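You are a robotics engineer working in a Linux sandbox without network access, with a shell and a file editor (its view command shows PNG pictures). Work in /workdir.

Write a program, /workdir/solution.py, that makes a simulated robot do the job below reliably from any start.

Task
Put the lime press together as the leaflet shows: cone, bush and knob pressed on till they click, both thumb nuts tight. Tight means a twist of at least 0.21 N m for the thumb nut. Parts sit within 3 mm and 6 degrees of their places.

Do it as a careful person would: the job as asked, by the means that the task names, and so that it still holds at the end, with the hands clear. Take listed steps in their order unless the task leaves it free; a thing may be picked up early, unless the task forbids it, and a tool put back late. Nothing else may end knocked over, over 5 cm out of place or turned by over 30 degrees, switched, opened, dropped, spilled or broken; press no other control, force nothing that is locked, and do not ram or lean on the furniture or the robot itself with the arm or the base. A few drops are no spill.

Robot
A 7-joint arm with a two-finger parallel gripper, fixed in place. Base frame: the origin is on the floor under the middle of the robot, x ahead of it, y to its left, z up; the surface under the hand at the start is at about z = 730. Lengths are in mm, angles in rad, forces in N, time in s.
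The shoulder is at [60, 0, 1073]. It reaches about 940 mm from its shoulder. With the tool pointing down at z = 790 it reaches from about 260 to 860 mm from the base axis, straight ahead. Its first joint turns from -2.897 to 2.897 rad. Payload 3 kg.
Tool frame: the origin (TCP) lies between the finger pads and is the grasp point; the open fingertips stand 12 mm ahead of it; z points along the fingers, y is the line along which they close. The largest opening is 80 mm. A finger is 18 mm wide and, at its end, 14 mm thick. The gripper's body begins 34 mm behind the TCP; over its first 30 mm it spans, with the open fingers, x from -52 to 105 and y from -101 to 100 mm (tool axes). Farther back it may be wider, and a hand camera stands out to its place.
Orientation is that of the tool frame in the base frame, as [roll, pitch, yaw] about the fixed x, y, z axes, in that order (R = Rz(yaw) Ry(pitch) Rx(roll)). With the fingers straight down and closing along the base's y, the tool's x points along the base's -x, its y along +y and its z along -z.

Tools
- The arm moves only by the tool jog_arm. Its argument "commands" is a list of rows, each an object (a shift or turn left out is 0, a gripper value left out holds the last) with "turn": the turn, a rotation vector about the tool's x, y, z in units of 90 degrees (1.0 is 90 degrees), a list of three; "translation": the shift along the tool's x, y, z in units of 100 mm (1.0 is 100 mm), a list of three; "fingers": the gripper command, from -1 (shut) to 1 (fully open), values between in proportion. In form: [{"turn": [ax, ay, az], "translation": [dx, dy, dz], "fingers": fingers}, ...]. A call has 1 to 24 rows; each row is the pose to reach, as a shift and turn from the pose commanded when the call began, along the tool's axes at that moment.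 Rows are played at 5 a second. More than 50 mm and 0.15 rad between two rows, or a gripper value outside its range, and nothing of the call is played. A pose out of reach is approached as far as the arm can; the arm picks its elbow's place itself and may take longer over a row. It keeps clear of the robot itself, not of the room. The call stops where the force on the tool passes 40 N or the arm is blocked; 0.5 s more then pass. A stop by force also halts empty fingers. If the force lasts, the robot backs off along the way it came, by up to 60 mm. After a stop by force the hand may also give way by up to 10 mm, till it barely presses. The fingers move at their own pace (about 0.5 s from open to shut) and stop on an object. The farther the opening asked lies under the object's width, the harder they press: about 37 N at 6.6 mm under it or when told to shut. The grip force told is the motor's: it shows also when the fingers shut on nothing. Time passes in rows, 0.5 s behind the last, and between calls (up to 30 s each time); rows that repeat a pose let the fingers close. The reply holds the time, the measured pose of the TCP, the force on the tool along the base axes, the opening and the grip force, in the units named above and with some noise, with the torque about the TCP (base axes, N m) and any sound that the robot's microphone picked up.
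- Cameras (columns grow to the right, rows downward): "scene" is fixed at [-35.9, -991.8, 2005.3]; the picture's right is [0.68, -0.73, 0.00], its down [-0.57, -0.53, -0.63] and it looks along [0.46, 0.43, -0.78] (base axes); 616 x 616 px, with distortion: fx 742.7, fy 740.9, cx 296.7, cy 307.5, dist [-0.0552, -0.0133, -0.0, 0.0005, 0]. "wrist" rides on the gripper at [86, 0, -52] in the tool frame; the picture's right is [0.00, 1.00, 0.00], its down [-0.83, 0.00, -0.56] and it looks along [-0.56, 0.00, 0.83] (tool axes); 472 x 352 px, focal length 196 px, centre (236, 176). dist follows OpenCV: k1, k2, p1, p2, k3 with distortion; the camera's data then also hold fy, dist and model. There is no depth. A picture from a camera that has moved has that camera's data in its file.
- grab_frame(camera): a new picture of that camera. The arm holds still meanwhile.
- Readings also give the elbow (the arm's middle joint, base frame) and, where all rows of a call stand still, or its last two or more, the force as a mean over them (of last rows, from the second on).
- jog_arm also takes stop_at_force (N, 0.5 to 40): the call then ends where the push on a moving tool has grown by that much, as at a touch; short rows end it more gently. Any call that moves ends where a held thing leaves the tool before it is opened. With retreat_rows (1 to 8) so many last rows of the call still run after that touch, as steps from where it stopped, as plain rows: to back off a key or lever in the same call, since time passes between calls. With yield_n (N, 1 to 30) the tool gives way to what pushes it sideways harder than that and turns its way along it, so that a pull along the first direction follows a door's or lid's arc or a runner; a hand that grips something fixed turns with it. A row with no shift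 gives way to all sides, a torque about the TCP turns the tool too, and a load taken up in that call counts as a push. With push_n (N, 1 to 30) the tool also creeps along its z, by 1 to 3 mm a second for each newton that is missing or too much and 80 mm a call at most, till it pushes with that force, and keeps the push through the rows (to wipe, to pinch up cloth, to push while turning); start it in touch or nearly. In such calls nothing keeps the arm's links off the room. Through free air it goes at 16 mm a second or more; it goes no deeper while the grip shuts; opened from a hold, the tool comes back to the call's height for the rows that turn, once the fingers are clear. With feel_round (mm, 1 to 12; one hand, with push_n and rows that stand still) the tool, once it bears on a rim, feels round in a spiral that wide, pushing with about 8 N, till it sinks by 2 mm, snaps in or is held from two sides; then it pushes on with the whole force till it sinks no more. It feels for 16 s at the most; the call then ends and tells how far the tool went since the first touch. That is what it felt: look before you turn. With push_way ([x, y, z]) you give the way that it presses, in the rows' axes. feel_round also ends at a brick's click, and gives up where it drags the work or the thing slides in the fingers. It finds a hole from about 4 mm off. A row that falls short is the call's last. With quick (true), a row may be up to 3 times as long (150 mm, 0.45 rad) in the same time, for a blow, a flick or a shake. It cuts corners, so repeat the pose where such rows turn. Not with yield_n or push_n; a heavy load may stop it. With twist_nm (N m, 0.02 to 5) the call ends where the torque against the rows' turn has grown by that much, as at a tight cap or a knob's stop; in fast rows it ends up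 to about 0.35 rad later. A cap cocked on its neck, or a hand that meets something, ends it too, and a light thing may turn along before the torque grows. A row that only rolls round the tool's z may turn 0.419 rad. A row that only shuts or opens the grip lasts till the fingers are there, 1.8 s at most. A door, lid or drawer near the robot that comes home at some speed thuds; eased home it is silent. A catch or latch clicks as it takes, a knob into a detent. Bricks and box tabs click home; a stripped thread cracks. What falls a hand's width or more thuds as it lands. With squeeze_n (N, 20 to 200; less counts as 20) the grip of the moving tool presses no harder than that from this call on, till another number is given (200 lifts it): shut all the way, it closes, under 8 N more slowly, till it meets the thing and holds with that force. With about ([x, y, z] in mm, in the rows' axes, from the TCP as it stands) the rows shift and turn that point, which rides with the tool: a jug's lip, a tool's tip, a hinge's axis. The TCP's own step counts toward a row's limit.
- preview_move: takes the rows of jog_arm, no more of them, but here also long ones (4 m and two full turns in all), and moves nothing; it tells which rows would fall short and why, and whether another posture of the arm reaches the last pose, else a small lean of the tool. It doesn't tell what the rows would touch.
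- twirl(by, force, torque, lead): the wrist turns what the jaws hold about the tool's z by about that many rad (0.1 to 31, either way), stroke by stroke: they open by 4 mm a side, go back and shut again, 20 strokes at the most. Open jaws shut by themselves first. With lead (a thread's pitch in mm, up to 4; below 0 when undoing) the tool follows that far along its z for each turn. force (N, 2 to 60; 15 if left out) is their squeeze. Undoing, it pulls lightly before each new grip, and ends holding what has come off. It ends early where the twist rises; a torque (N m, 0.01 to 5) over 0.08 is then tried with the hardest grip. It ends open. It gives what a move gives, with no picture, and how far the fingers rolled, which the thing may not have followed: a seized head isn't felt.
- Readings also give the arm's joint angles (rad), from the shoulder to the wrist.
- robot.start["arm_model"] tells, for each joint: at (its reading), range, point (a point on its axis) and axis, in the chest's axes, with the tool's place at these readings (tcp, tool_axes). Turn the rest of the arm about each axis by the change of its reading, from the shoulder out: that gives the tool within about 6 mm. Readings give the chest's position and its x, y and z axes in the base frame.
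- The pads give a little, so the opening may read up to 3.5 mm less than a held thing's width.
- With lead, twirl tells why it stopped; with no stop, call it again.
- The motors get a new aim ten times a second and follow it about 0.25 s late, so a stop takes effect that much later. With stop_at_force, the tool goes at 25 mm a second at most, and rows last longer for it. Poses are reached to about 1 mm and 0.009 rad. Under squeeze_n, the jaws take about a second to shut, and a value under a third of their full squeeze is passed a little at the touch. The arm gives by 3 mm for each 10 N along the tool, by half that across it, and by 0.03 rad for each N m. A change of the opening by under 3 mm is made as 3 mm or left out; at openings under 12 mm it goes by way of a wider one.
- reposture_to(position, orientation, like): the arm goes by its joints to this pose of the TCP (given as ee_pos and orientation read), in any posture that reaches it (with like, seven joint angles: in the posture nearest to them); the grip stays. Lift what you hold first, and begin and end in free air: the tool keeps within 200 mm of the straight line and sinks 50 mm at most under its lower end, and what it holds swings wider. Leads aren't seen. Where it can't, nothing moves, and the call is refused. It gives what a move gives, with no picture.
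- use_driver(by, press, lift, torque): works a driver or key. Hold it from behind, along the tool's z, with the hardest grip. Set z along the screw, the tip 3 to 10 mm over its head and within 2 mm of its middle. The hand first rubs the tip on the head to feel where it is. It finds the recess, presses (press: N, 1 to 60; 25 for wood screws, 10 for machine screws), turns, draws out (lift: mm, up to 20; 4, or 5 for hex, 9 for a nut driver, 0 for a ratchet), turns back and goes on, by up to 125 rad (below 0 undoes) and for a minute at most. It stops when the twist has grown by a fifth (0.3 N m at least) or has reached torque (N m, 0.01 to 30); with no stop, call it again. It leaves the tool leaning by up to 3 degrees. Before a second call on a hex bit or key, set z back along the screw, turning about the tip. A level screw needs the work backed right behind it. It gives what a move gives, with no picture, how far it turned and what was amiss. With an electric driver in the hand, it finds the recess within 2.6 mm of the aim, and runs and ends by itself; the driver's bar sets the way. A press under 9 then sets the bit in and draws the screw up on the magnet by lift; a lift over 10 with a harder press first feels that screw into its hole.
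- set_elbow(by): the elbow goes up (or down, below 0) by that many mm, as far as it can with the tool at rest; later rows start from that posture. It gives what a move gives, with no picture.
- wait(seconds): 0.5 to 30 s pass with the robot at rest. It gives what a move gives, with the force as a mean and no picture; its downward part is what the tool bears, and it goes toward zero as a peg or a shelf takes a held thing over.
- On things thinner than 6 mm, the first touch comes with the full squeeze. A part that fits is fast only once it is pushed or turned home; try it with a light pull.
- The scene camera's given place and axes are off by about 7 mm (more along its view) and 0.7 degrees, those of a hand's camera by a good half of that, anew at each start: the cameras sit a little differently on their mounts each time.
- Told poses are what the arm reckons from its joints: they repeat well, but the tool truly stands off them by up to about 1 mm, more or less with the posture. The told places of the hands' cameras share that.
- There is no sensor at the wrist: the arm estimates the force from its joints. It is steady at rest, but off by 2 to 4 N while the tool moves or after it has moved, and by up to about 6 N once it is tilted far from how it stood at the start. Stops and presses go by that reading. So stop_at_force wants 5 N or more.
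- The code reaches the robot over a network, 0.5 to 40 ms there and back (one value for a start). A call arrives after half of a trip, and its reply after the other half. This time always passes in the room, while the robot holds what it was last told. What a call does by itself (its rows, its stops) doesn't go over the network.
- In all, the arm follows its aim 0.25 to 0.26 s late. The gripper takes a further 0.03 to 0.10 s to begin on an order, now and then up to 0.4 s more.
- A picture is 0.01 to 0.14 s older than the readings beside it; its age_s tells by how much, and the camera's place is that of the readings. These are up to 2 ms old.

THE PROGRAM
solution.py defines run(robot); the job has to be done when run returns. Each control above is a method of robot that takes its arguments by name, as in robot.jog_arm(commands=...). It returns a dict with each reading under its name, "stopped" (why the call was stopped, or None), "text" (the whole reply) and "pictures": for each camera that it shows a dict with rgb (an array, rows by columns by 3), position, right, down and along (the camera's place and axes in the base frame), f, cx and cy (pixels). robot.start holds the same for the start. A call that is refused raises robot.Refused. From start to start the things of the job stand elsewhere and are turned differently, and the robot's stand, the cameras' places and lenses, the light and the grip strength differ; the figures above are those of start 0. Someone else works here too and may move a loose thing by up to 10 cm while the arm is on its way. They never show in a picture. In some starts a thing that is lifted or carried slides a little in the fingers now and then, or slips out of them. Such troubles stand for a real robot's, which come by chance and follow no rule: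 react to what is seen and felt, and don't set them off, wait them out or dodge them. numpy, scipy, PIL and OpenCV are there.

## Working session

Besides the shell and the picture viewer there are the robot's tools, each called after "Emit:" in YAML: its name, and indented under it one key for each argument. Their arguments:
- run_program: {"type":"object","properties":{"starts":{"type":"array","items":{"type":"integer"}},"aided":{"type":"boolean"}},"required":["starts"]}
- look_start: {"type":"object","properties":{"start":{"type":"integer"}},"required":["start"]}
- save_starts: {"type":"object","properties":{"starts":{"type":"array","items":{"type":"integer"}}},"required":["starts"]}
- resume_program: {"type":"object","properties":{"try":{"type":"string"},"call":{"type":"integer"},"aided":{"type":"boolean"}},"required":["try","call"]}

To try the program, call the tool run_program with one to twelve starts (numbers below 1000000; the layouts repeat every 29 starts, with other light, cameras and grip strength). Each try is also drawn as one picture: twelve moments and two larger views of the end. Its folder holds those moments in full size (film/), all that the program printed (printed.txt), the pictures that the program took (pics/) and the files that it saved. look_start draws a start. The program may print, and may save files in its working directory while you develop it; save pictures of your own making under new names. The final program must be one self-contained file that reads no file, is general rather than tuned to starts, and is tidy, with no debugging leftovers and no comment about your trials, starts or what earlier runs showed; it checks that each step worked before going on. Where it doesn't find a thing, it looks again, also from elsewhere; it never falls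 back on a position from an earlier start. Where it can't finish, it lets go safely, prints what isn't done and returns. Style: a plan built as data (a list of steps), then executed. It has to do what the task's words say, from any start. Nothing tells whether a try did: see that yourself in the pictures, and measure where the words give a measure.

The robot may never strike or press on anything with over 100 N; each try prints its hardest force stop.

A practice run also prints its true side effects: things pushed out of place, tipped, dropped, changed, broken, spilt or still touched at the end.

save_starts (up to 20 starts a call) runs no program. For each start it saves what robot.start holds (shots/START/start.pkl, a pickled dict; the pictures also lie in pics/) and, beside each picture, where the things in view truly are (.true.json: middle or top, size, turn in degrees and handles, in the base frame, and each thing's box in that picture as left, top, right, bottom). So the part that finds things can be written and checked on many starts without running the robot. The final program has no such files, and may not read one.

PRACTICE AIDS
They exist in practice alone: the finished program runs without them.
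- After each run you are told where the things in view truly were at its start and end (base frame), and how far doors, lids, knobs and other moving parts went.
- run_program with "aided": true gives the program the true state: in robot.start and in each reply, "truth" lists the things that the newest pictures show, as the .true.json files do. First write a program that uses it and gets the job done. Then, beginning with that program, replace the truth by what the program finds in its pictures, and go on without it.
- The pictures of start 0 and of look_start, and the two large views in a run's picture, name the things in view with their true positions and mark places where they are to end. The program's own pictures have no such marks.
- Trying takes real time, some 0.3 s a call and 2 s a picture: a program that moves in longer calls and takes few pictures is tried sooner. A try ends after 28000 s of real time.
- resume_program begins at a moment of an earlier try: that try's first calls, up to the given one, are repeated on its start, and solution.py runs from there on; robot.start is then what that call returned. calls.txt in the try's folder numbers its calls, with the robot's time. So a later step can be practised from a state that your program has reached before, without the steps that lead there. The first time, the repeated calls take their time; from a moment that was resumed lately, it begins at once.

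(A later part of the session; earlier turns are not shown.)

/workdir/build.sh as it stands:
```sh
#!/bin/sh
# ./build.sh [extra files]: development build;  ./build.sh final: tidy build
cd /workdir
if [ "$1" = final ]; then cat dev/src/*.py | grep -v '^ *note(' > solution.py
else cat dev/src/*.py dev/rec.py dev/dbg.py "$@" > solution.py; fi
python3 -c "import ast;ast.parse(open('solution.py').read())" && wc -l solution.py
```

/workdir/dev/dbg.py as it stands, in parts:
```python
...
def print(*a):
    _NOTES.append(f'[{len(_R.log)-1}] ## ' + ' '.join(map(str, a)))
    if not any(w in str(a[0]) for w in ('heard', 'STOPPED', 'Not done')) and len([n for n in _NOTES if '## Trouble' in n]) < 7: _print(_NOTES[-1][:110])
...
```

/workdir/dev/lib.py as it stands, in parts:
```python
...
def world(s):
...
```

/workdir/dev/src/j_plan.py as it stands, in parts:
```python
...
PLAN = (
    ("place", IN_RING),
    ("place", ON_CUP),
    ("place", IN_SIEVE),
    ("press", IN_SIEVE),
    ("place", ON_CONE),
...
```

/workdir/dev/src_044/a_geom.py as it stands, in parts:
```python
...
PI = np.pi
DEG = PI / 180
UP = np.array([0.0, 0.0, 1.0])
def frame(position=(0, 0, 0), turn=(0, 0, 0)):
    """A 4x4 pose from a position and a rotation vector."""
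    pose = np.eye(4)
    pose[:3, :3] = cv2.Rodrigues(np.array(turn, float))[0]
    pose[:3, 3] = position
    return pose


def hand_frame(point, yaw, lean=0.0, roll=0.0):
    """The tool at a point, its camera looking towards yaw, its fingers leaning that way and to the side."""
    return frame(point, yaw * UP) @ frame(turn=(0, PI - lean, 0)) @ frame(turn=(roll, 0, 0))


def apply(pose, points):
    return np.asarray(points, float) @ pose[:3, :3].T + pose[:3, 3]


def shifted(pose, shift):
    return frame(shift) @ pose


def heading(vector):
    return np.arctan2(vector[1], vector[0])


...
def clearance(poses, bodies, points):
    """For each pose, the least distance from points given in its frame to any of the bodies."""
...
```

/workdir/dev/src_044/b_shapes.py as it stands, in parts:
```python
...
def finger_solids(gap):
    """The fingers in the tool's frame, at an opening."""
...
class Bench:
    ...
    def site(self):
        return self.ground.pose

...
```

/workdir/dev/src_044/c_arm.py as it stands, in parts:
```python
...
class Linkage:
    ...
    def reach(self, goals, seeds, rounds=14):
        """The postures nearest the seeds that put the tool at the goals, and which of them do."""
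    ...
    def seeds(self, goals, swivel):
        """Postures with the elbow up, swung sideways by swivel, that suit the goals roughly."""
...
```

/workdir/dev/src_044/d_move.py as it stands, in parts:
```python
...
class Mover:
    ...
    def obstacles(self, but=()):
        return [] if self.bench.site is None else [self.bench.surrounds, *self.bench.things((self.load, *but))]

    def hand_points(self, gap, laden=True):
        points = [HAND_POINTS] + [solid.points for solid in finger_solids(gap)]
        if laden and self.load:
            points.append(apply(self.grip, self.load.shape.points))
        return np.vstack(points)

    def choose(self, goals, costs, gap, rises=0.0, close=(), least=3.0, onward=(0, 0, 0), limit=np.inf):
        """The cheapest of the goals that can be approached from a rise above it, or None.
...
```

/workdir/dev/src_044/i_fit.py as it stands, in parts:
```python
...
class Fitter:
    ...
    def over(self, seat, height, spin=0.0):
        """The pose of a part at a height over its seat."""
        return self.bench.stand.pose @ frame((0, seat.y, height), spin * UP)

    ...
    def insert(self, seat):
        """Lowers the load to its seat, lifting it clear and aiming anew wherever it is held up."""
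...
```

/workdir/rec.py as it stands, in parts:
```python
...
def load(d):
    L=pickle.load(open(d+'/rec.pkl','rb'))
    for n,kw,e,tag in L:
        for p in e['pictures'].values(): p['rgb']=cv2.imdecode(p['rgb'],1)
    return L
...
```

View /workdir/runs/048_start1025/film.png

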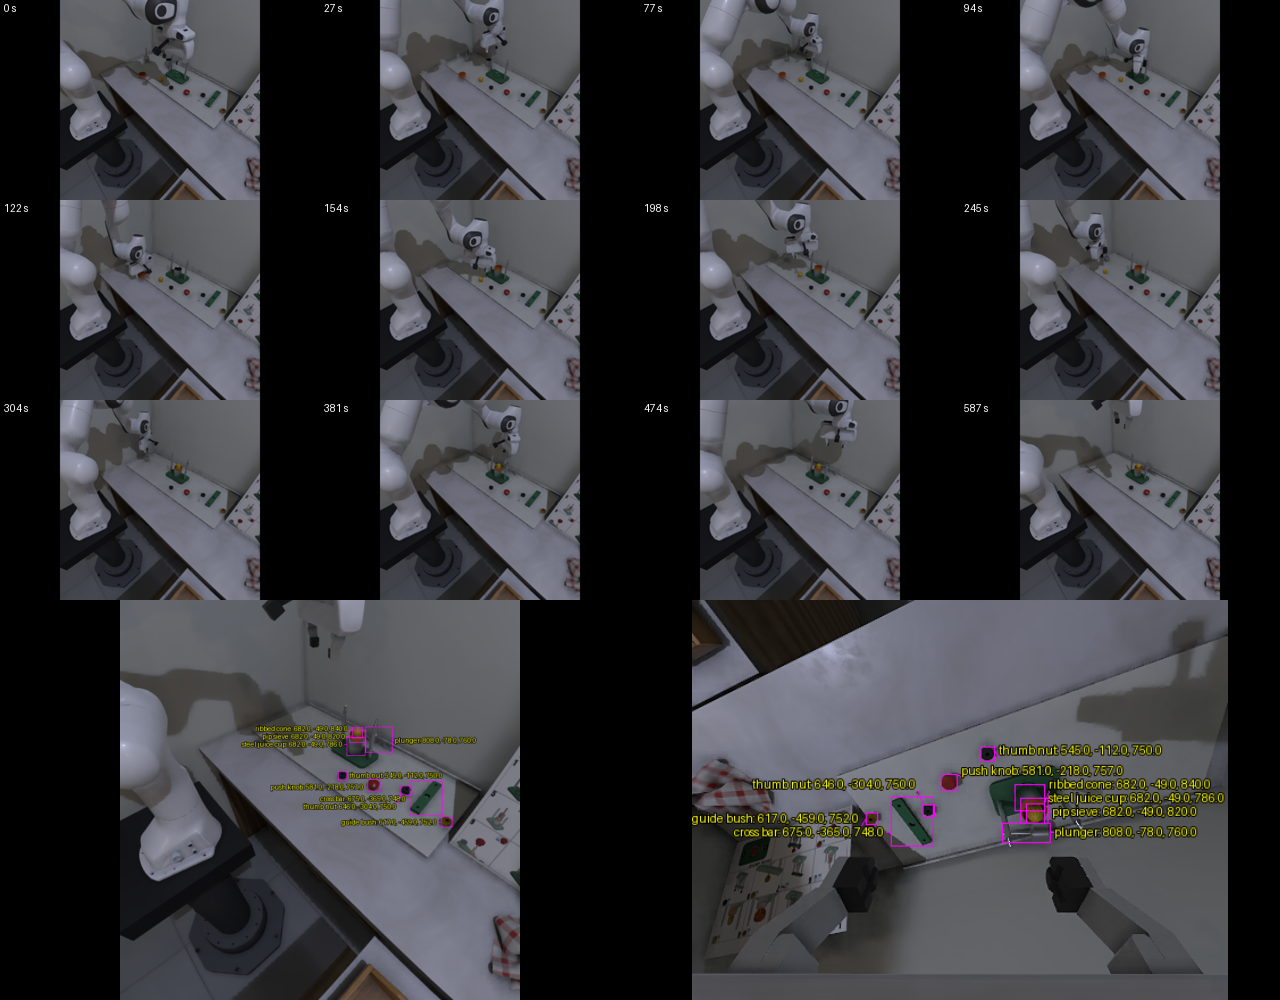

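```bash
cd /workdir; cp solution.py dev/final_048.py; ls runs/048_start1025; sed -n 150,215p runs/048_start1025/calls.txt | cut -c1-220
```

```text
calls.txt
film
film.png
pics
printed.txt
solution.py
150 241.0 s jog_arm
151 242.8 s reposture_to
152 244.5 s reposture_to
153 245.4 s jog_arm
154 245.5 s grab_frame
155 249.4 s reposture_to
156 249.4 s grab_frame
157 251.8 s jog_arm
158 253.3 s reposture_to
159 253.3 s grab_frame
160 254.1 s jog_arm
161 258.2 s jog_arm
162 259.1 s jog_arm
163 261.2 s jog_arm
164 261.2 s grab_frame
165 263.4 s jog_arm
166 265.4 s reposture_to
167 266.8 s jog_arm
168 266.9 s grab_frame
169 268.0 s jog_arm
170 268.0 s grab_frame
171 269.0 s jog_arm
172 270.1 s jog_arm
173 271.0 s jog_arm
174 271.9 s jog_arm
175 273.2 s reposture_to
176 273.2 s grab_frame
177 277.1 s reposture_to
178 277.1 s grab_frame
179 279.1 s reposture_to
180 279.1 s grab_frame
181 279.9 s jog_arm
182 280.8 s jog_arm
183 281.5 s jog_arm
184 283.2 s jog_arm
185 285.4 s jog_arm
186 287.5 s jog_arm
187 288.4 s jog_arm
188 289.7 s jog_arm
189 291.4 s reposture_to
190 291.4 s grab_frame
191 295.3 s reposture_to
192 295.3 s grab_frame
193 298.5 s jog_arm
194 299.5 s reposture_to
195 299.6 s grab_frame
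196 300.3 s jog_arm
197 304.4 s jog_arm
198 305.4 s jog_arm
199 307.5 s jog_arm
200 307.5 s grab_frame
201 309.4 s jog_arm
202 311.0 s reposture_to
203 314.0 s reposture_to
204 315.1 s jog_arm
205 316.6 s reposture_to
206 318.0 s reposture_to
207 318.0 s grab_frame
208 319.7 s reposture_to
209 319.7 s grab_frame
210 321.5 s reposture_to
211 323.1 s reposture_to
212 323.1 s grab_frame
213 354.9 s reposture_to
214 354.9 s grab_frame
215 356.8 s reposture_to
```

```bash
cd /workdir; cat dev/lib.py; cat /tmp/t13.py; cat dev/sub.py; python3 -c "import os;print(os.cpu_count())"
```

```text
import glob, sys, time, pickle
sys.path.insert(0,'/workdir')
for _f in sorted(glob.glob('/workdir/dev/src/*.py')): exec(compile(open(_f).read(),_f,'exec'))
from rec import load, br, sheet, label
np.set_printoptions(precision=2,suppress=True,linewidth=170)
SH={'steel juice cup':CUP,'pip sieve':SIEVE,'ribbed cone':CONE,'plunger':PLUNGER,'cross bar':BAR,'guide bush':BUSH,'thumb nut':NUT,'push knob':KNOB}
class FakeRobot:
    def __init__(s,start): s.start=start
def replay(d,keep=None):
    L=load(d); arm=Arm(FakeRobot(L[0][2])); eye=Eye(arm); P=[]; gap=80
    for i,(n,kw,e,tag) in enumerate(L):
        gap=e.get('finger_gap',gap)
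        if n=='grab_frame' and 'wrist' in e['pictures'] and (keep is None or tag in keep):
            p=Picture(e['pictures']['wrist'],eye,gap); p.tag=tag; p.i=i; p.truth=e.get('truth'); p.gap=gap; P.append(p)
    return L,eye,P
def draw(p,bodies,others=(),scale=2,size=None,at=None):
    im=np.clip(p.colour[:,:,::-1]*215,0,255).astype(np.uint8); im=cv2.resize(im,None,fx=scale,fy=scale,interpolation=cv2.INTER_CUBIC)
    for b in bodies:
        for q in (p.outline(b,[o for o in others if o is not b],spacing=3).pixels+0.5)*scale-0.5: cv2.circle(im,tuple((q*8).round().astype(int)),6,(255,0,255),-1,cv2.LINE_AA,3)
    if size: im=cv2.getRectSubPix(im,(size,size),tuple(map(float,np.clip(p.project(bodies[0].middle if at is None else at),0,p.size)*scale)))
    return im
STANDS={0:(682,-100,0),1:(588.4,446.9,45),3:(588.4,446.9,45),5:(517.7,517.6,45),7:(682,-50,0),9:(682,-150,0),15:(682,0,0),19:(682,-50,0),20:(623.7,482.2,45),23:(553,482.2,45),25:(732,-50,0),27:(411.6,-553,-45)}
def calib(s,tags=('first','survey','cal'),z=.01,keep=None):
    L,eye,P=replay(f'runs/017_start{s}',keep); x,y,a=STANDS[s]; s0=frame((x,y,742),a*DEG*UP)
    site=eye.fit(Body(STAND,s0),(10,10,0,0,0,.05),[p for p in P if p.tag in tags],[],reaches=(12,8,5,3,2,1.5,1.5),calibrate=True)
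    return eye,P,site
def truths(P):
    d={}
    for p in P:
        for t in p.truth or []: d[(t['name'],tuple(t['centre']))]=t
    return list(d.values())
from scipy.spatial import cKDTree
def dimfit(build,dims,items,rounds=4,reach=2,verbose=True):
    """build(**dims)->Shape; dims name->(value,sd); items: (pictures, pose, others, placer, spread)"""
    names=list(dims); x0=np.array([dims[k][0] for k in names],float); sd=np.array([dims[k][1] for k in names],float); x=x0.copy(); poses=[it[1] for it in items]
    for r in range(rounds):
        mk=lambda x:build(**dict(zip(names,x))); sh=mk(x); shs=[mk(x+0.3*e) for e in np.eye(len(x))]; H=np.diag(1/sd**2); g=(x-x0)/sd**2; allm=[]
        for k,(pics,_,others,placer,spread) in enumerate(items):
            eye=pics[0].eye; poses[k]=T=eye.fit(Body(sh,poses[k]),spread,pics,others,reaches=(4,reach,1.5) if r==0 else (1.5,)); Js=[];ms=[];ws=[];Ps=[]
            for p in pics:
                o=p.outline(Body(sh,T),others)
                if len(o.points)<5: continue
                e,q=p.find_edges(o,reach); m=((o.pixels-e)*o.normals).sum(1)-eye.bleed*(o.paints!='hole'); J=[]
                for s2 in shs:
                    o2=p.outline(Body(s2,T),None,spacing=0.7); d,i=cKDTree(np.c_[o2.pixels,3*o2.normals]).query(np.c_[o.pixels,3*o.normals]); J.append(np.where(d<2,((o2.pixels[i]-o.pixels)*o.normals).sum(1)/0.3,0))
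                Pj=[((p.project(apply(T@frame(0.01*s[:3],0.01*s[3:]),o.points))-o.pixels)*o.normals).sum(1)/0.01 for s in np.diag(np.array(spread)+1e-6)]
                Js.append(np.transpose(J+Pj)); ms.append(m); ws.append(3*q/(1+(m/0.5)**2)); allm+=list(m[q>.5])
            if not Js: continue
            J=np.vstack(Js); m=np.concatenate(ms); w=np.concatenate(ws); n=len(x); A=J.T*w@J; b=J.T@(w*m); Ai=inv(A[n:,n:]+np.eye(len(spread)))
            H+=A[:n,:n]-A[:n,n:]@Ai@A[n:,:n]; g+=b[:n]-A[:n,n:]@Ai@b[n:]
        x=x-np.linalg.solve(H,g)
    if verbose: print({k:round(float(v),2) for k,v in zip(names,x)},'mad',round(float(np.median(np.abs(allm))),3))
    return mk(x),poses

def cached(s,keep=None):
    L,eye,P=replay(f'runs/017_start{s}',keep); eye.mount,eye.bleed,site,T=pickle.load(open('/workdir/dev/cal017.pkl','rb'))[s]
    return eye,P,site,T
def tbody(t): return Body(SH[t['name']],frame(np.array(t['centre'])-SH[t['name']].middle,t['yaw']*DEG*UP))
def kit():
    return {'push knob':[Part(KNOB,None,'KNOB',38,20,22)],'pip sieve':[Part(SIEVE,None,'SIEVE',58,16,22)],'cross bar':[Part(BAR,None,'BAR',32,8,16.5,round=False)],'ribbed cone':[Part(CONE,None,'CONE',36,12,19)],'guide bush':[Part(BUSH,None,'BUSH',28,15.5,23)],
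      'steel juice cup':[Part(CUP,None,'CUP',58,40,50)],'plunger':[Part(PLUNGER,None,'PLUNGER',10,100,108)],'thumb nut':[Part(NUT,None,'NUT',30,11,15),Part(NUT,None,'NUT',30,11,15)]}
def session(d):
    """replay a full run and recalibrate"""
    L=load(d); arm=Arm(FakeRobot(L[0][2])); eye=Eye(arm); gaps={}; gap=80
    for i,(n,kw,e,tag) in enumerate(L): gap=e.get('finger_gap',gap); gaps[i]=gap
    def pic(i):
        p=Picture(L[i][2]['pictures']['wrist'],eye,gaps[i]); p.truth=L[i][2].get('truth'); p.i=i; return p
    idx=[i for i,l in enumerate(L) if l[0]=='grab_frame']; P=[pic(i) for i in idx[:12]]
    bench=Bench([]); l,pose=Finder(eye,bench).stand(P[:1])
    site=eye.calibrate(Body(STAND,pose),P)
    return L,eye,pic,site
def note(*a): pass
import json
def layout(s):
    """offline world of a layout from its truth"""
    start=pickle.load(open(f'/workdir/shots/{s}/start.pkl','rb')); T={}
    for f in glob.glob(f'/workdir/shots/{s}/pics/*.true.json'):
        d=json.load(open(f))
        for t in (d if isinstance(d,list) else d.get('things') or list(d.values())[0]): T[(t['name'],tuple(t['centre']))]=t
    return start,list(T.values())
STANDS.update({4:(588.4,446.9,45),6:(682,-50,0)})
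def world(s):
    st,T=layout(s); x=[t for t in T if t['name']=='press stand']
    if x: x,y,a=*x[0]['centre'][:2],x[0]['yaw']+90
    elif s in STANDS: x,y,a=STANDS[s]
    else: return None
    bench=Bench([Part(pose=None,**e) for e in KIT]); bench.set_site(frame((x,y,742),a*DEG*UP)); mover=Mover(Arm(FakeRobot(st)),bench)
    for t in T:
        if t['name'] in SH:
            p=next(p for p in bench.parts if p.shape is SH[t['name']] and p.pose is None)
            p.pose=frame(t['centre'],t['yaw']*DEG*UP)@frame(turn=(t['tilt']*DEG,0,0))@frame(-p.shape.middle)
    return Fitter(Hands(Scout(mover)))
STANDS.update({8:(588.4,446.9,45)})
def quick(d):
    """session with cached calibration"""
    L=load(d); arm=Arm(FakeRobot(L[0][2])); eye=Eye(arm); gaps={}; gap=80
    for i,(n,kw,e,tag) in enumerate(L): gap=e.get('finger_gap',gap); gaps[i]=gap
    def pic(i):
        p=Picture(L[i][2]['pictures']['wrist'],eye,gaps[i]); p.truth=L[i][2].get('truth'); p.i=i; p.gap=gaps[i]; return p
    eye.mount,eye.bleed,site=pickle.load(open('/tmp/cal.pkl','rb'))[d]
    return L,eye,pic,site,[i for i,l in enumerate(L) if l[0]=='grab_frame']
import re
def picks(name,runs=None,limit=14):
    """(eye, inspect pictures, hover picture, held picture, body) of straight picks of a part"""
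    out=[]; shape=next(e['shape'] for e in KIT if e['name']==name)
    for d in runs or pickle.load(open('/tmp/cal.pkl','rb')):
        N=open(d+'/notes.txt').read().split('\n'); Q=None
        for k,l in enumerate(N):
            m=re.match(r'\[(\d+)\] inspect '+name+r' \S+ \[(.*?)\] t0 ',l)
            if not m or k+2>=len(N) or not re.match(r'\[\d+\] hover .* lean 0',N[k+1]) or '] gap' not in N[k+2]: continue
            Q=Q or quick(d); L,eye,pic,site,idx=Q; j=idx.index(int(m[1])); c=np.array(m[2].split(),float)
            if abs(c[2]-742-shape.middle[2])>3: continue
            P=[pic(i) for i in idx[j-1:j+3]]; yaw=heading(P[2].hand[:3,0])
            out.append((eye,P[:2],P[2],P[3],Body(shape,frame((*c[:2],742),yaw*UP))))
            if len(out)>=limit: return out
    return out
exec(open('/workdir/dev/lib.py').read())
class Stop(Exception): pass
for s in map(int,sys.argv[1:]) if sys.argv[1:] else range(29):
    f=world(s)
    if f is None: continue
    f.mover.perch=f.mover.choose([frame(f.mover.linkage.shoulder,heading(f.bench.site[:3,0])*UP)@hand_frame((380,0,100),0)],0,80); out=f"{s}:"; t0=time.time(); site=f.bench.site
    for act,seat in PLAN:
        if act!='place': continue
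        loose=[p for p in f.bench.parts if p.name==seat.part and not p.seat and p.pose is not None]
        if not loose: continue
        p=min(loose,key=lambda p:norm(p.middle-f.over(seat,0)[:3,3]))
        for k in range(4):
            a=f.hands.grasp(p)
            if a is None or a.cost>0.8 or k: out+=f'  {p.name} {apply(inv(site),p.middle).round()[:2]} t{tilt_of(p.pose)/DEG:.0f} '+('NONE' if a is None else f'c{a.cost:.1f} l{(PI-tilt_of(a.goal))/DEG:.0f}')
            if a: break
            ch=f.mover.choose; got=[]
            def spy(*a,**k):
                r=ch(*a,**k)
                if r and 'onward' in k: got.append((r,k['onward'])); raise Stop
                return r
            f.mover.choose=spy
            try: f.hands.draw_out(p,f.hands.pulls(p)[0])
            except Stop: out+=f' DRAW c{got[0][0].cost:.1f} ->'; p.pose=shifted(p.pose,got[0][1])
            except Trouble: out+=' NODRAW'; break
            finally: f.mover.choose=ch
        p.seat=seat; p.pose=f.over(seat,seat.height,PI/2)
    print(out,f'[{time.time()-t0:.0f}s]',flush=True)
def sub(f,a,b):
    f='/workdir/dev/src/'+f; s=open(f).read(); assert s.count(a)>=1,(f,a); open(f,'w').write(s.replace(a,b))
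def cut(f,a,b,new):
    f='/workdir/dev/src/'+f; s=open(f).read(); i=s.index(a); j=s.index(b,i+1) if b else len(s); open(f,'w').write(s[:i]+new+s[j:])
2
```

```bash
cd /workdir; cat > /tmp/t60.py <<'E'
exec(open('/workdir/dev/lib.py').read())
def setup(s,upto):
    f=world(s); f.mover.perch=f.mover.choose([frame(f.mover.linkage.shoulder,heading(f.bench.site[:3,0])*UP)@hand_frame((380,0,100),0)],0,80)
    for act,seat in PLAN[:upto]:
        if act=='place':
            p=next(p for p in f.bench.parts if p.name==seat.part and not p.seat); p.seat=seat; p.pose=f.over(seat,seat.height,PI/2)
    return f
if __name__=='__main__':
  s=int(sys.argv[1]); z=float(sys.argv[2]); f=setup(s,4); site=f.bench.site; m=f.mover; print(site[:2,3], m.linkage.shoulder)
  for p in f.bench.parts:
    if not p.seat: p.pose=None
  tips=np.vstack([so.points for so in finger_solids(0)]); hand=m.hand_points(0); O=[];par=[]
  for yaw,lean,roll in product(range(0,360,15),range(-75,46,10),range(-40,41,10)):
    h=hand_frame((0,0,0),yaw*DEG,lean*DEG,roll*DEG); e=apply(h,tips); e=e[e[:,2]<e[:,2].min()+.1].mean(0); O.append(shifted(h,-e)); par.append((yaw,lean,roll))
  O=np.array(O); par=np.array(par)
  for x in (70,90,110,125,140):
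    out=f'x{x}:'
    for y in (0,-25,-50,-75,-100,-130):
        G=site@frame((x,y,z))@O; ok=(clearance(G,m.obstacles(),hand)>=3)&(clearance(G,m.ground,hand)>=.8); idx=np.where(ok)[0]; n2=0; good=[]
        if len(idx):
            b,sw=(g.ravel() for g in np.meshgrid(idx,(0,-.45,.45,-.9,.9)))
            q,r=m.linkage.reach(G[b],m.linkage.seeds(G[b],sw)); n2=len(set(b[r]))
            if r.any():
                c=m.linkage.clearance(q[r],m.obstacles(),hand); good=b[r][c>=3]; best=b[r][c.argmax()]
        out+=f'  y{y} {ok.sum()}/{n2}/{len(set(good))}'+(f' {tuple(par[best].tolist())} c{c.max():.0f}' if len(good) else '')
    print(out,flush=True)
E
(python3 /tmp/t60.py 10 25 > /tmp/a.txt 2>&1 & python3 /tmp/t60.py 8 14 > /tmp/b.txt 2>&1; wait; cat /tmp/a.txt /tmp/b.txt)
```

```text
[682. -50.] [  60.     0.1 1072.8]
x70:  y0 1/1/0  y-25 6/6/2 (150, 25, 40) c5  y-50 11/10/8 (135, 25, 30) c11  y-75 56/53/49 (15, 5, -30) c20  y-100 164/159/149 (0, 5, -40) c29  y-130 336/324/300 (135, -5, 40) c32
x90:  y0 0/0/0  y-25 1/1/0  y-50 7/7/5 (135, 15, 40) c6  y-75 33/31/24 (15, 15, -30) c16  y-100 92/89/70 (0, 5, -30) c27  y-130 220/215/175 (345, 5, -40) c36
x110:  y0 0/0/0  y-25 0/0/0  y-50 3/3/2 (15, 25, -30) c6  y-75 21/21/9 (15, 25, -30) c12  y-100 58/58/24 (0, 15, -30) c18  y-130 151/150/93 (345, 25, -40) c29
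x125:  y0 0/0/0  y-25 0/0/0  y-50 1/1/0  y-75 13/13/1 (0, 15, -30) c4  y-100 33/33/11 (0, 25, -30) c15  y-130 83/82/33 (0, 35, -30) c17
x140:  y0 0/0/0  y-25 3/3/0  y-50 1/1/0  y-75 8/8/0  y-100 26/26/2 (345, 25, -40) c5  y-130 45/44/12 (345, 25, -30) c10
[588.4 446.9] [  60.    -0.1 1073.1]
x70:  y0 0/0/0  y-25 2/1/0  y-50 4/3/2 (135, 25, 30) c9  y-75 24/17/13 (120, 25, 30) c11  y-100 110/80/68 (0, 5, -30) c21  y-130 223/170/141 (345, 5, -30) c30
x90:  y0 0/0/0  y-25 0/0/0  y-50 2/2/0  y-75 18/11/1 (135, 15, 30) c3  y-100 50/29/15 (0, 15, -30) c19  y-130 145/100/58 (0, 15, -30) c26
x110:  y0 0/0/0  y-25 0/0/0  y-50 1/1/0  y-75 13/7/1 (15, 25, -30) c5  y-100 40/21/2 (0, 25, -30) c9  y-130 89/55/22 (345, 15, -30) c17
x125:  y0 0/0/0  y-25 0/0/0  y-50 0/0/0  y-75 10/9/0  y-100 22/19/1 (0, 25, -30) c6  y-130 47/39/6 (210, -55, 10) c7
x140:  y0 0/0/0  y-25 1/1/0  y-50 0/0/0  y-75 4/4/0  y-100 12/12/0  y-130 15/14/1 (180, -55, 30) c4
```

```bash
cd /workdir; cat > /tmp/t61.py <<'E'
import glob,re,sys,pickle,numpy as np
sys.path.insert(0,'/workdir')
n=0;runs=0
for d in sorted(glob.glob('runs/0*_start*')):
    k=int(d[5:8])
    if k not in (24,25,26,27,28,29,30,31,32,33,35,44): continue
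    try: N=open(d+'/notes.txt').read().split('\n')
    except: continue
    runs+=1; L=None
    for i,l in enumerate(N):
        m=re.match(r'\[(\d+)\] ## Trouble: the (.*) slipped',l)
        if not m: continue
        L=L or pickle.load(open(d+'/rec.pkl','rb')); c=int(m[1]); p=np.array(L[c][2]['ee_pos'])
        tw=[np.array(e['ee_pos']) for nme,kw,e,t in L if nme=='jog_arm' and e.get('heard') and 'snap' in str(e['heard'])]
        if not tw: continue
        s=tw[0][:2]; a=np.round(np.arctan2(s[1],s[0])/(np.pi/4))*np.pi/4; R=np.array([[np.cos(a),np.sin(a)],[-np.sin(a),np.cos(a)]])
        e=None
        for l2 in N[i+1:i+25]:
            m2=re.match(r'\[\d+\] (inspect|sits) '+m[2]+r' .*?\[([\d\. -]+)\] t(\d+)',l2.replace('] ','] ',1)) if 'inspect' in l2 else None
            if m2: e=np.array(m2[2].split(),float); t=m2[3]; break
        n+=1; print(d[5:],m[2],'hand',(R@(p[:2]-s)).round(),round(p[2]-742),'->',None if e is None else ((R@(e[:2]-s)).round(),round(e[2]-742),t))
print(n,runs)
E
python3 /tmp/t61.py
```

```text
027_start2 knob hand [  3. -94.] 220 -> (array([   5., -124.]), 16, '0')
030_start1 bush hand [-124. -239.] 91 -> (array([-131., -245.]), 10, '0')
030_start1 thumb nut hand [-124.  -98.] 104 -> (array([-121.,  -99.]), 8, '0')
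030_start19 bush hand [-143.   60.] 53 -> (array([-141.,   60.]), 10, '0')
031_start4 sieve hand [-0.  0.] 118 -> (array([-1.,  0.]), 78, '1')
031_start4 bush hand [ -93. -255.] 104 -> (array([-114., -293.]), 14, '92')
032_start2 cross bar hand [-153.  271.] 43 -> (array([-151.,  272.]), 6, '0')
032_start28 cup hand [-1.  0.] 91 -> None
032_start28 sieve hand [-0. -0.] 118 -> None
032_start28 bush hand [-33. -40.] 255 -> None
035_start2 cup hand [-2. -2.] 90 -> (array([ 75., 454.]), 13, '89')
035_start2 cross bar hand [   7. -309.] 128 -> (array([  32., -315.]), 6, '0')
035_start2 knob hand [  -2. -143.] 209 -> (array([  -4., -191.]), 15, '0')
035_start28 knob hand [ -11. -227.] 212 -> (array([ -17., -270.]), 16, '0')
035_start5 thumb nut hand [  14. -180.] 115 -> (array([  14., -180.]), 9, '0')
044_start1015 thumb nut hand [   0. -406.] 256 -> (array([  -0., -404.]), 9, '0')
044_start1015 thumb nut hand [ -67. -279.] 102 -> (array([ -58., -252.]), 9, '180')
044_start1019 thumb nut hand [ -56. -132.] 219 -> (array([ -54., -176.]), 9, '0')
044_start1022 cup hand [-1. -2.] 198 -> (array([-122.,  -19.]), 30, '180')
044_start1022 cup hand [-0.  0.] 296 -> (array([88., -5.]), 32, '89')
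044_start1024 cup hand [-0. -1.] 176 -> None
044_start1024 sieve hand [-1. 97.] 213 -> (array([  6., 114.]), 12, '0')
044_start1024 bush hand [-68. 130.] 181 -> (array([-112.,  134.]), 13, '90')
044_start1024 bush hand [-119.  134.] 48 -> (array([-146.,  135.]), 10, '180')
044_start1024 knob hand [ -93. -223.] 45 -> (array([ -92., -224.]), 15, '0')
25 52
```

```bash
cd /workdir; cp -r dev/src dev/src_048; ./build.sh
```

```text
1813 solution.py
```

Emit:
run_program:
  starts: [1025,1027]
  aided: true

```text
start 1025: the program ran to its end; ended at 932 s after 408 calls; force stops 0; side effects: none; picture: runs/049_start1025/film.png
truly, at the start (base frame, mm): steel juice cup middle [754.0, 109.0, 772.0], turned -54.0 degrees; pip sieve middle [486.0, 139.0, 754.0], turned 25.0 degrees; plunger middle [667.0, 307.0, 804.0], turned -50.0 degrees; cross bar middle [675.0, -365.0, 748.0], turned -176.0 degrees; ribbed cone middle [552.0, 0.0, 760.0], turned -58.0 degrees; guide bush middle [617.0, -459.0, 752.0], turned -153.0 degrees; thumb nut middle [545.0, -112.0, 750.0], turned -63.0 degrees; thumb nut middle [646.0, -304.0, 750.0], turned 134.0 degrees; push knob middle [581.0, -218.0, 757.0], turned -27.0 degrees; press stand middle [682.0, -50.0, 829.0], turned -90.0 degrees; white board middle [662.0, -50.0, 742.0], turned -90.0 degrees
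truly, at the end (base frame, mm): steel juice cup middle [682.0, -50.0, 786.0], turned -121.0 degrees; pip sieve middle [682.0, -50.0, 820.0], turned -21.0 degrees; plunger middle [683.0, -49.0, 884.0], turned -79.0 degrees; cross bar middle [683.0, -49.0, 898.0], turned -91.0 degrees; guide bush middle [683.0, -49.0, 905.0], turned 116.0 degrees; thumb nut middle [681.0, -118.0, 912.0], turned -41.0 degrees; thumb nut middle [683.0, 18.0, 912.0], turned 165.0 degrees; push knob middle [683.0, -49.0, 952.0], turned -14.0 degrees
[46] ## Trouble: the cup slipped out of the fingers
[408] ## The lime press is put together.

start 1027: the program ran to its end; ended at 1034 s after 459 calls; force stops 0; side effects: none; picture: runs/049_start1027/film.png
truly, at the start (base frame, mm): steel juice cup middle [683.0, 98.0, 772.0], turned 93.0 degrees; pip sieve middle [504.0, 101.0, 754.0], turned 97.0 degrees; plunger middle [714.0, 285.0, 804.0], turned -2.0 degrees; cross bar middle [685.0, -446.0, 748.0], turned 154.0 degrees; ribbed cone middle [576.0, 227.0, 760.0], turned -54.0 degrees; guide bush middle [531.0, -171.0, 752.0], turned -171.0 degrees; thumb nut middle [538.0, -234.0, 750.0], turned 6.0 degrees; thumb nut middle [803.0, -233.0, 750.0], turned 179.0 degrees; push knob middle [504.0, -408.0, 757.0], turned -104.0 degrees; press stand middle [682.0, -100.0, 829.0], turned -90.0 degrees; white board middle [662.0, -100.0, 742.0], turned -90.0 degrees
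truly, at the end (base frame, mm): steel juice cup middle [682.0, -101.0, 786.0], turned 108.0 degrees; pip sieve middle [681.0, -101.0, 820.0], turned 52.0 degrees; plunger middle [681.0, -100.0, 884.0], turned -48.0 degrees; cross bar middle [681.0, -101.0, 898.0], turned 90.0 degrees; guide bush middle [681.0, -101.0, 905.0], turned -170.0 degrees; thumb nut middle [681.0, -33.0, 912.0], turned -9.0 degrees; thumb nut middle [681.0, -169.0, 912.0], turned -151.0 degrees; push knob middle [681.0, -100.0, 952.0], turned -75.0 degrees
[459] ## The lime press is put together.
```

```bash
cd /workdir; cat runs/048_start1027/printed.txt; ls runs/048_start1027/pics | grep png | tr '\n' ' ' | cut -c1-1500; echo; awk '{printf "%s:%s:%s ", $1,$2,substr($4,1,3)}' runs/048_start1027/calls.txt | cut -c1-4200
```

```text
Trouble: the cone isn't where it was
Trouble: there is no free way for the arm
Trouble: there is no free way for the arm
The lime press is put together.
000_scene.png 000_wrist.png 003_wrist.png 008_wrist.png 010_wrist.png 012_wrist.png 016_wrist.png 018_wrist.png 021_wrist.png 023_wrist.png 026_wrist.png 028_wrist.png 030_wrist.png 033_wrist.png 036_wrist.png 038_wrist.png 042_wrist.png 048_wrist.png 053_wrist.png 055_wrist.png 065_wrist.png 069_wrist.png 074_wrist.png 076_wrist.png 080_wrist.png 086_wrist.png 091_wrist.png 093_wrist.png 099_wrist.png 103_wrist.png 105_wrist.png 107_wrist.png 111_wrist.png 118_wrist.png 120_wrist.png 122_wrist.png 125_wrist.png 128_wrist.png 131_wrist.png 134_wrist.png 137_wrist.png 143_wrist.png 146_wrist.png 148_wrist.png 156_wrist.png 158_wrist.png 160_wrist.png 171_wrist.png 174_wrist.png 177_wrist.png 183_wrist.png 187_wrist.png 196_wrist.png 198_wrist.png 200_wrist.png 202_wrist.png 216_wrist.png 221_wrist.png 222_wrist.png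 235_wrist.png 237_wrist.png 241_wrist.png 246_wrist.png 251_wrist.png 254_wrist.png 263_wrist.png 265_wrist.png 267_wrist.png 270_wrist.png 273_wrist.png 278_wrist.png 282_wrist.png 291_wrist.png 293_wrist.png 295_wrist.png 308_wrist.png 311_wrist.png 316_wrist.png 326_wrist.png 328_wrist.png 332_wrist.png 336_wrist.png 346_wrist.png 351_wrist.png 352_wrist.png 354_wrist.png 356_wrist.png 371_wrist.png 373_wrist.png 376_wrist.png 378_wrist.png 380_wrist.png 384_wrist.png 389_wrist.png 393_wrist.png 400_wrist.png 402_wrist.png 404_wrist.png 441_wrist.png 443_wrist.png 447_wrist.png 449_wrist.png 452_wrist.png 458_wrist.png 462_wrist.png 468_wrist.png 470_wrist.png 47

1:1.1:jog 2:2.4:rep 3:2.4:gra 4:3.7:rep 5:4.5:jog 6:6.4:rep 7:6.5:gra 8:8.1:rep 9:8.1:gra 10:10.4:rep 11:10.4:gra 12:12.8:rep 13:14.3:rep 14:14.3:gra 15:17.2:rep 16:17.2:gra 17:20.1:rep 18:20.2:gra 19:23.1:rep 20:23.1:gra 21:26.4:rep 22:26.4:gra 23:29.3:rep 24:29.4:gra 25:31.3:rep 26:31.3:gra 27:35.0:rep 28:35.0:gra 29:67.3:rep 30:67.3:gra 31:72.0:rep 32:72.0:gra 33:75.3:jog 34:76.5:rep 35:76.5:gra 36:77.3:jog 37:81.0:jog 38:82.5:jog 39:84.6:jog 40:84.6:gra 41:87.0:jog 42:88.7:rep 43:90.2:jog 44:90.2:gra 45:91.6:jog 46:91.6:gra 47:92.6:jog 48:93.9:jog 49:94.7:jog 50:95.6:jog 51:97.0:jog 52:99.1:rep 53:100.3:jog 54:100.3:gra 55:105.9:rep 56:106.8:jog 57:106.8:gra 58:108.8:jog 59:110.7:rep 60:111.9:jog 61:111.9:gra 62:115.6:rep 63:115.6:gra 64:117.9:jog 65:118.9:rep 66:119.0:gra 67:119.8:jog 68:123.1:jog 69:124.5:jog 70:126.7:jog 71:126.7:gra 72:128.8:jog 73:131.1:rep 74:132.4:jog 75:132.4:gra 76:133.6:jog 77:133.6:gra 78:134.5:jog 79:135.9:jog 80:136.8:jog 81:137.8:jog 82:139.1:rep 83:139.1:gra 84:143.0:rep 85:143.9:jog 86:144.0:gra 87:146.1:rep 88:146.1:gra 89:149.9:rep 90:150.0:gra 91:152.0:jog 92:153.1:rep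 93:153.2:gra 94:153.9:jog 95:156.1:jog 96:159.5:rep 97:160.4:jog 98:162.5:rep 99:162.6:gra 100:164.6:rep 101:164.6:gra 102:166.2:rep 103:166.2:gra 104:171.2:rep 105:171.2:gra 106:172.4:jog 107:176.0:rep 108:176.1:gra 109:178.0:jog 110:179.6:rep 111:179.7:gra 112:183.5:rep 113:183.5:gra 114:185.5:jog 115:186.6:rep 116:186.6:gra 117:187.4:jog 118:191.5:jog 119:192.5:jog 120:194.6:jog 121:194.6:gra 122:198.1:rep 123:200.4:jog 124:200.4:gra 125:201.4:jog 126:201.4:gra 127:202.4:jog 128:203.6:jog 129:204.3:jog 130:205.2:jog 131:206.4:jog 132:207.3:rep 133:207.3:gra 134:211.1:rep 135:211.2:gra 136:212.6:rep 137:212.7:gra 138:213.5:jog 139:214.4:jog 140:215.1:jog 141:217.0:jog 142:219.2:jog 143:221.3:jog 144:222.2:jog 145:223.9:jog 146:226.6:rep 147:226.7:gra 148:229.0:rep 149:229.1:gra 150:232.0:jog 151:233.5:rep 152:233.5:gra 153:234.3:jog 154:238.5:jog 155:239.4:jog 156:241.5:jog 157:241.6:gra 158:243.7:jog 159:245.1:rep 160:246.5:jog 161:246.5:gra 162:247.5:jog 163:249.0:jog 164:251.0:jog 165:251.7:jog 166:252.6:jog 167:253.9:jog 168:255.0:rep 169:255.0:gra 170:258.9:rep 171:258.9:gra 172:262.5:rep 173:262.5:gra 174:266.5:rep 175:266.5:gra 176:269.4:jog 177:271.1:jog 178:272.6:rep 179:274.2:rep 180:275.7:rep 181:277.3:rep 182:278.8:rep 183:280.4:rep 184:281.8:rep 185:283.4:rep 186:284.5:jog 187:284.5:gra 188:285.3:jog 189:288.3:jog 190:289.2:jog 191:291.4:jog 192:291.4:gra 193:291.6:gra 194:295.2:jog 195:296.8:rep 196:298.5:rep 197:300.1:rep 198:301.9:rep 199:304.7:jog 200:306.6:jog 201:307.5:jog 202:308.5:jog 203:310.4:rep 204:312.0:rep 205:312.1:gra 206:315.8:rep 207:315.8:gra 208:318.3:jog 209:320.2:rep 210:320.2:gra 211:321.0:jog 212:324.1:jog 213:325.1:jog 214:327.2:jog 215:327.2:gra 216:329.1:jog 217:331.6:rep 218:333.0:jog 219:334.0:jog 220:334.1:gra 221:335.5:jog 222:335.6:gra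 223:336.6:jog 224:337.5:jog 225:339.0:jog 226:342.3:jog 227:343.2:jog 228:344.2:jog 229:345.4:jog 230:346.4:rep 231:346.5:gra 232:350.4:rep 233:350.4:gra 234:352.6:rep 235:352.6:gra 236:356.6:rep 237:356.6:gra 238:358.8:jog 239:360.3:rep 240:360.4:gra 241:361.1:jog 242:364.3:jog 243:365.2:jog 244:367.4:jog 245:367.4:gra 246:369.6:jog 247:371.4:rep 248:372.4:jog 249:372.4:gra 250:373.4:jog 251:375.0:jog 252:377.7:jog 253:378.7:jog 254:379.6:jog 255:381.0:jog 256:382.4:rep 257:382.4:gra 258:386.3:rep 259:386.3:gra 260:387.8:rep 261:387.9:gra 262:388.6:jog 263:389.6:jog 264:390.3:jog 265:392.1:jog 266:394.2:jog 267:396.3:jog 268:398.5:jog 269:399.4:jog 270:400.9:jog 271:403.2:rep 272:404.1:jog 273:404.2:gra 274:406.1:rep 275:407.8:rep 276:407.8:gra 277:438.8:jog 278:440.4:rep 279:441.7:rep 280:441.7:gra 281:442.5:jog 282:443.4:jog 283:445.2:jog 284:447.3:jog 285:452.6:jog 286:453.6:jog 287:455.1:jog 288:456.6:rep 289:457.7:jog 290:457.8:gra 291:461.6:rep 292:461.6:gra 293:469.1:rep 294:470.2:jog 295:470.2:gra 296:471.9:jog 297:473.6:rep 298:475.3:rep 299:475.4:gra 300:484.7:jog 301:486.9:jog 302:488.6:rep 303:490.4:rep 304:491.6:rep 305:492.9:rep 306:494.1:rep 307:495.4:rep 308:495.4:gra 309:496.2:jog 310:499.3:jog 311:500.8:jog 312:502.9:jog 3
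```

View /workdir/runs/048_start1027/film.png

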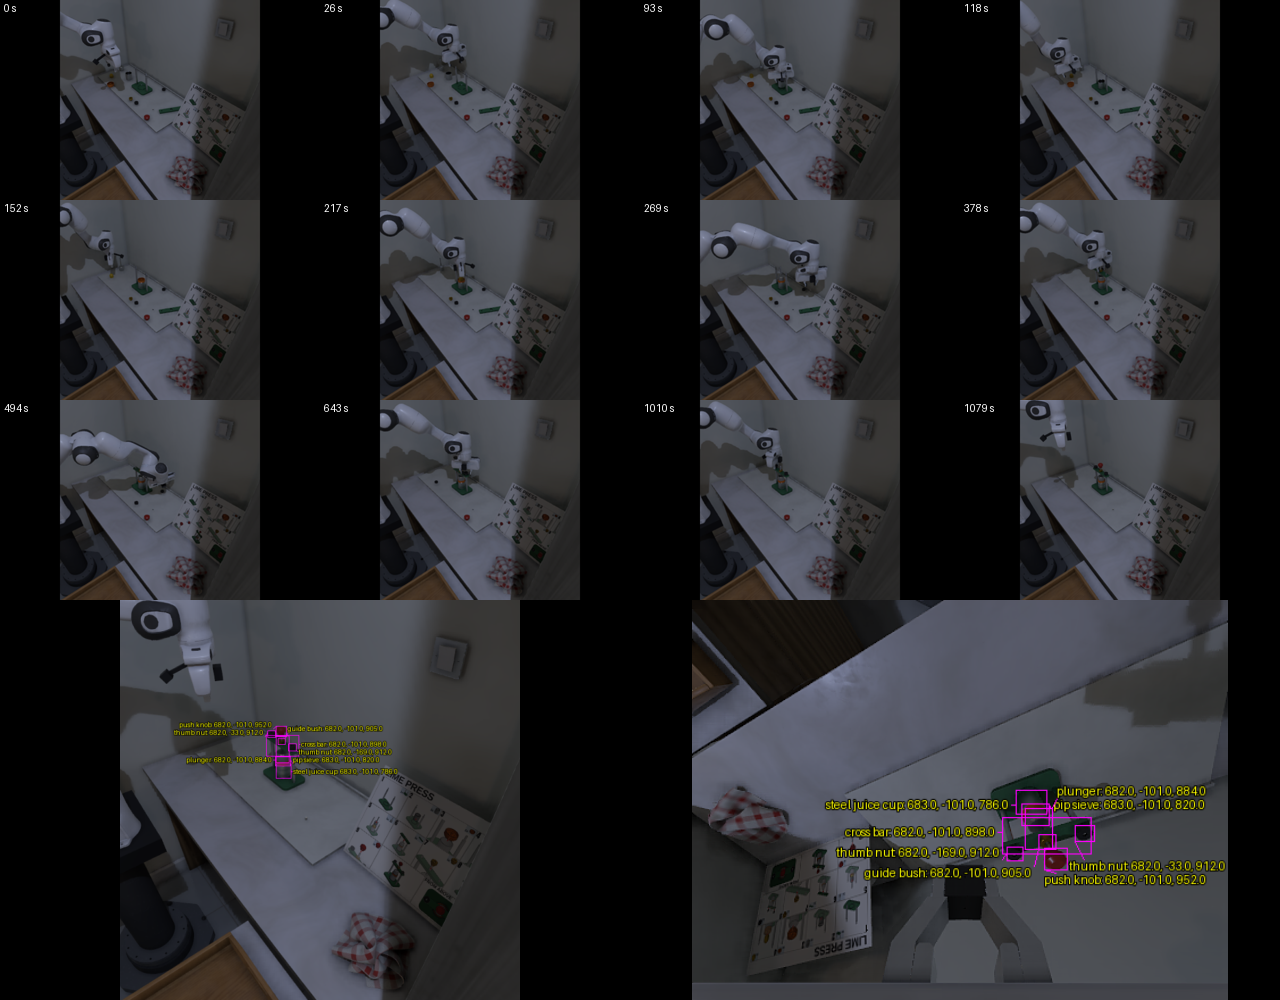

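```bash
cd /workdir; awk 'NR>=305 && NR<=375 {printf "%s:%s:%s ", $1,$2,substr($4,1,3)}' runs/048_start1027/calls.txt; echo; python3 - <<'E'
import json,glob,numpy as np
for f in sorted(glob.glob('/workdir/runs/048_start1027/pics/*_wrist.json')):
    n=int(f.split('/')[-1][:3])
    if 290<n<390:
        d=json.load(open(f)); print(n,(np.array(d['position'])-(682,-100,742)).round(),np.round(d['along'],2),np.round(d['right'],2))
E
grep -n "nut" runs/049_start1027/notes.txt | cut -c1-160 | tail -12; sed -n '/\[27[0-9]\]/,/\[33[0-9]\]/p' runs/049_start1027/notes.txt | cut -c1-140
```

```text
305:492.9:rep 306:494.1:rep 307:495.4:rep 308:495.4:gra 309:496.2:jog 310:499.3:jog 311:500.8:jog 312:502.9:jog 313:502.9:gra 314:503.1:gra 315:509.0:jog 316:509.0:gra 317:514.4:jog 318:514.4:gra 319:516.7:jog 320:518.9:rep 321:520.7:jog 322:522.6:jog 323:523.6:jog 324:524.5:jog 325:525.8:rep 326:527.0:rep 327:528.3:rep 328:529.5:rep 329:530.4:jog 330:531.9:rep 331:533.3:rep 332:533.4:gra 333:534.8:rep 334:534.9:gra 335:536.6:rep 336:538.2:rep 337:538.2:gra 338:541.9:rep 339:542.0:gra 340:545.9:rep 341:545.9:gra 342:548.4:jog 343:549.5:rep 344:549.5:gra 345:550.3:jog 346:553.7:jog 347:554.6:jog 348:556.8:jog 349:556.8:gra 350:558.5:jog 351:560.8:rep 352:562.0:jog 353:562.0:gra 354:563.7:jog 355:565.1:jog 356:567.2:jog 357:568.6:jog 358:569.5:jog 359:570.7:rep 360:570.8:gra 361:574.6:rep 362:574.6:gra 363:576.1:rep 364:576.1:gra 365:576.9:jog 366:577.7:jog 367:578.4:jog 368:580.1:jog 369:643.3:twi 370:645.2:jog 371:646.2:jog 372:653.1:jog 373:654.1:jog 374:715.6:twi 375:717.6:jog 
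291 [-54. -90. 317.] [ 0.28  0.48 -0.83] [-0.87  0.5  -0.  ]
293 [-52.  92. 317.] [ 0.28 -0.49 -0.82] [ 0.87  0.5  -0.  ]
295 [-44.  75. 285.] [ 0.28 -0.49 -0.83] [ 0.87  0.5  -0.  ]
308 [  16. -131.  162.] [ 0.56 -0.   -0.83] [-0.    1.   -0.01]
311 [  -2. -342.  217.] [ 0.38  0.65 -0.65] [-0.87  0.5  -0.  ]
316 [  34. -150.  101.] [ 0.77  0.41 -0.48] [-0.17  0.87  0.47]
326 [ -82. -230.  162.] [ 0.49  0.28 -0.83] [-0.5   0.87  0.  ]
328 [  99. -233.  161.] [-0.49  0.28 -0.82] [-0.5  -0.86  0.01]
332 [ -10. -143.  161.] [ 0.56 -0.   -0.83] [-0.  1. -0.]
336 [   2. -303.  167.] [ 0.38  0.65 -0.66] [-0.87  0.5   0.  ]
346 [ 113. -126.  163.] [ 0.09  0.1  -0.99] [ 0.71 -0.71 -0.  ]
351 [ 113. -125.  144.] [ 0.09  0.1  -0.99] [ 0.71 -0.71 -0.  ]
352 [ 113. -125.  144.] [ 0.09  0.1  -0.99] [ 0.71 -0.71 -0.  ]
354 [ 113. -125.  173.] [ 0.09  0.1  -0.99] [ 0.71 -0.71 -0.  ]
356 [ 113. -125.  204.] [ 0.09  0.1  -0.99] [ 0.71 -0.71 -0.  ]
371 [-296. -265.  419.] [ 0.34  0.18 -0.92] [-0.48  0.88 -0.  ]
373 [-296.  -34.  419.] [ 0.34  0.18 -0.92] [-0.48  0.88 -0.01]
376 [-295.  267.  419.] [ 0.33 -0.19 -0.93] [ 0.48  0.88 -0.01]
378 [-196.  -42.  161.] [ 0.28 -0.49 -0.83] [ 0.87  0.5  -0.  ]
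380 [-199. -223.  161.] [ 0.28  0.49 -0.83] [-0.87  0.5  -0.  ]
384 [-167. -217.  119.] [ 0.14  0.54 -0.83] [-0.96  0.26  0.  ]
389 [-166. -218.   97.] [ 0.14  0.54 -0.83] [-0.97  0.26  0.  ]
9:[28] find thumb nut 0.75 [ 802.3 -233.3  751.4] t0 (true [803.0, -233.0, 750.0] t0)
10:[28] find thumb nut 0.68 [ 537.6 -234.1  751. ] t0 (true [538.0, -234.0, 750.0] t0)
64:[255] inspect thumb nut 0.61 [ 803.  -233.4  750.2] t0 (true [803.0, -233.0, 750.0] t0)
69:[271] inspect thumb nut 0.01 [ 712.8 -285.6  741. ] t148 (true [769.0, -248.0, 750.0] t0)
70:[271] find thumb nut 0.52 [ 769.3 -248.1  750.5] t0 (true [769.0, -248.0, 750.0] t0)
71:[280] inspect thumb nut 0.8 [ 769.3 -248.6  750.4] t0 (true [769.0, -248.0, 750.0] t0)
76:[306] inspect thumb nut 0.83 [652.1 134.4 750.8] t0 (true [652.0, 135.0, 750.0] t0)
82:[326] sits thumb nut [0.81 0.82] 0.1 [ 681.8 -168.3  920.3] t1 (true [682.0, -168.0, 920.0] t0)
92:[363] sits thumb nut [0.67 0.68] 0.6 [ 680.1 -169.3  912.9] t2 (true [681.0, -169.0, 912.0] t0)
93:[368] inspect thumb nut 0.83 [ 537.9 -234.1  751.2] t0 (true [538.0, -234.0, 750.0] t0)
99:[388] sits thumb nut [0.9 0.9] 0.6 [681.7 -32.6 920. ] t2 (true [682.0, -33.0, 920.0] t0)
109:[425] sits thumb nut [0.76 0.78] 0.3 [680.6 -32.3 912.5] t1 (true [681.0, -33.0, 912.0] t0)
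[271] inspect thumb nut 0.01 [ 712.8 -285.6  741. ] t148 (true [769.0, -248.0, 750.0] t0)
[271] find thumb nut 0.52 [ 769.3 -248.1  750.5] t0 (true [769.0, -248.0, 750.0] t0)
[280] inspect thumb nut 0.8 [ 769.3 -248.6  750.4] t0 (true [769.0, -248.0, 750.0] t0)
[290] hover 0.68 [-0.59  0.13  0.  ] cost 2.97 lean 42
[293] gap 28.8
[295] grip [0.52 0.53 0.48 0.47 0.47] [ -8.64   0.    13.64 -42.  ] [ -7.57   0.34  16.39 -20.59]
[296] stage [651.34 141.21 760.98] cost 0.71 tilt 0
[306] inspect thumb nut 0.83 [652.1 134.4 750.8] t0 (true [652.0, 135.0, 750.0] t0)
[309] hover 0.9 [0.29 0.05 0.  ] cost 0.07 lean 0
[312] gap 29.1
[317] line up 90 drop 0 cost 2.14
[318] mate 0.95 [0.1  0.18]
[320] insert [0.09 0.18] short by 0.2 [1.8, -1.3, 1.9]
[326] sits thumb nut [0.81 0.82] 0.1 [ 681.8 -168.3  920.3] t1 (true [682.0, -168.0, 920.0] t0)
[328] hover 0.85 [-0.09  0.04  0.  ] cost 0.2 lean 0
[333] twirl 24 [ 681.9 -168.5  923.4] None 17.628 [0.2, -0.7, -1.1]
```

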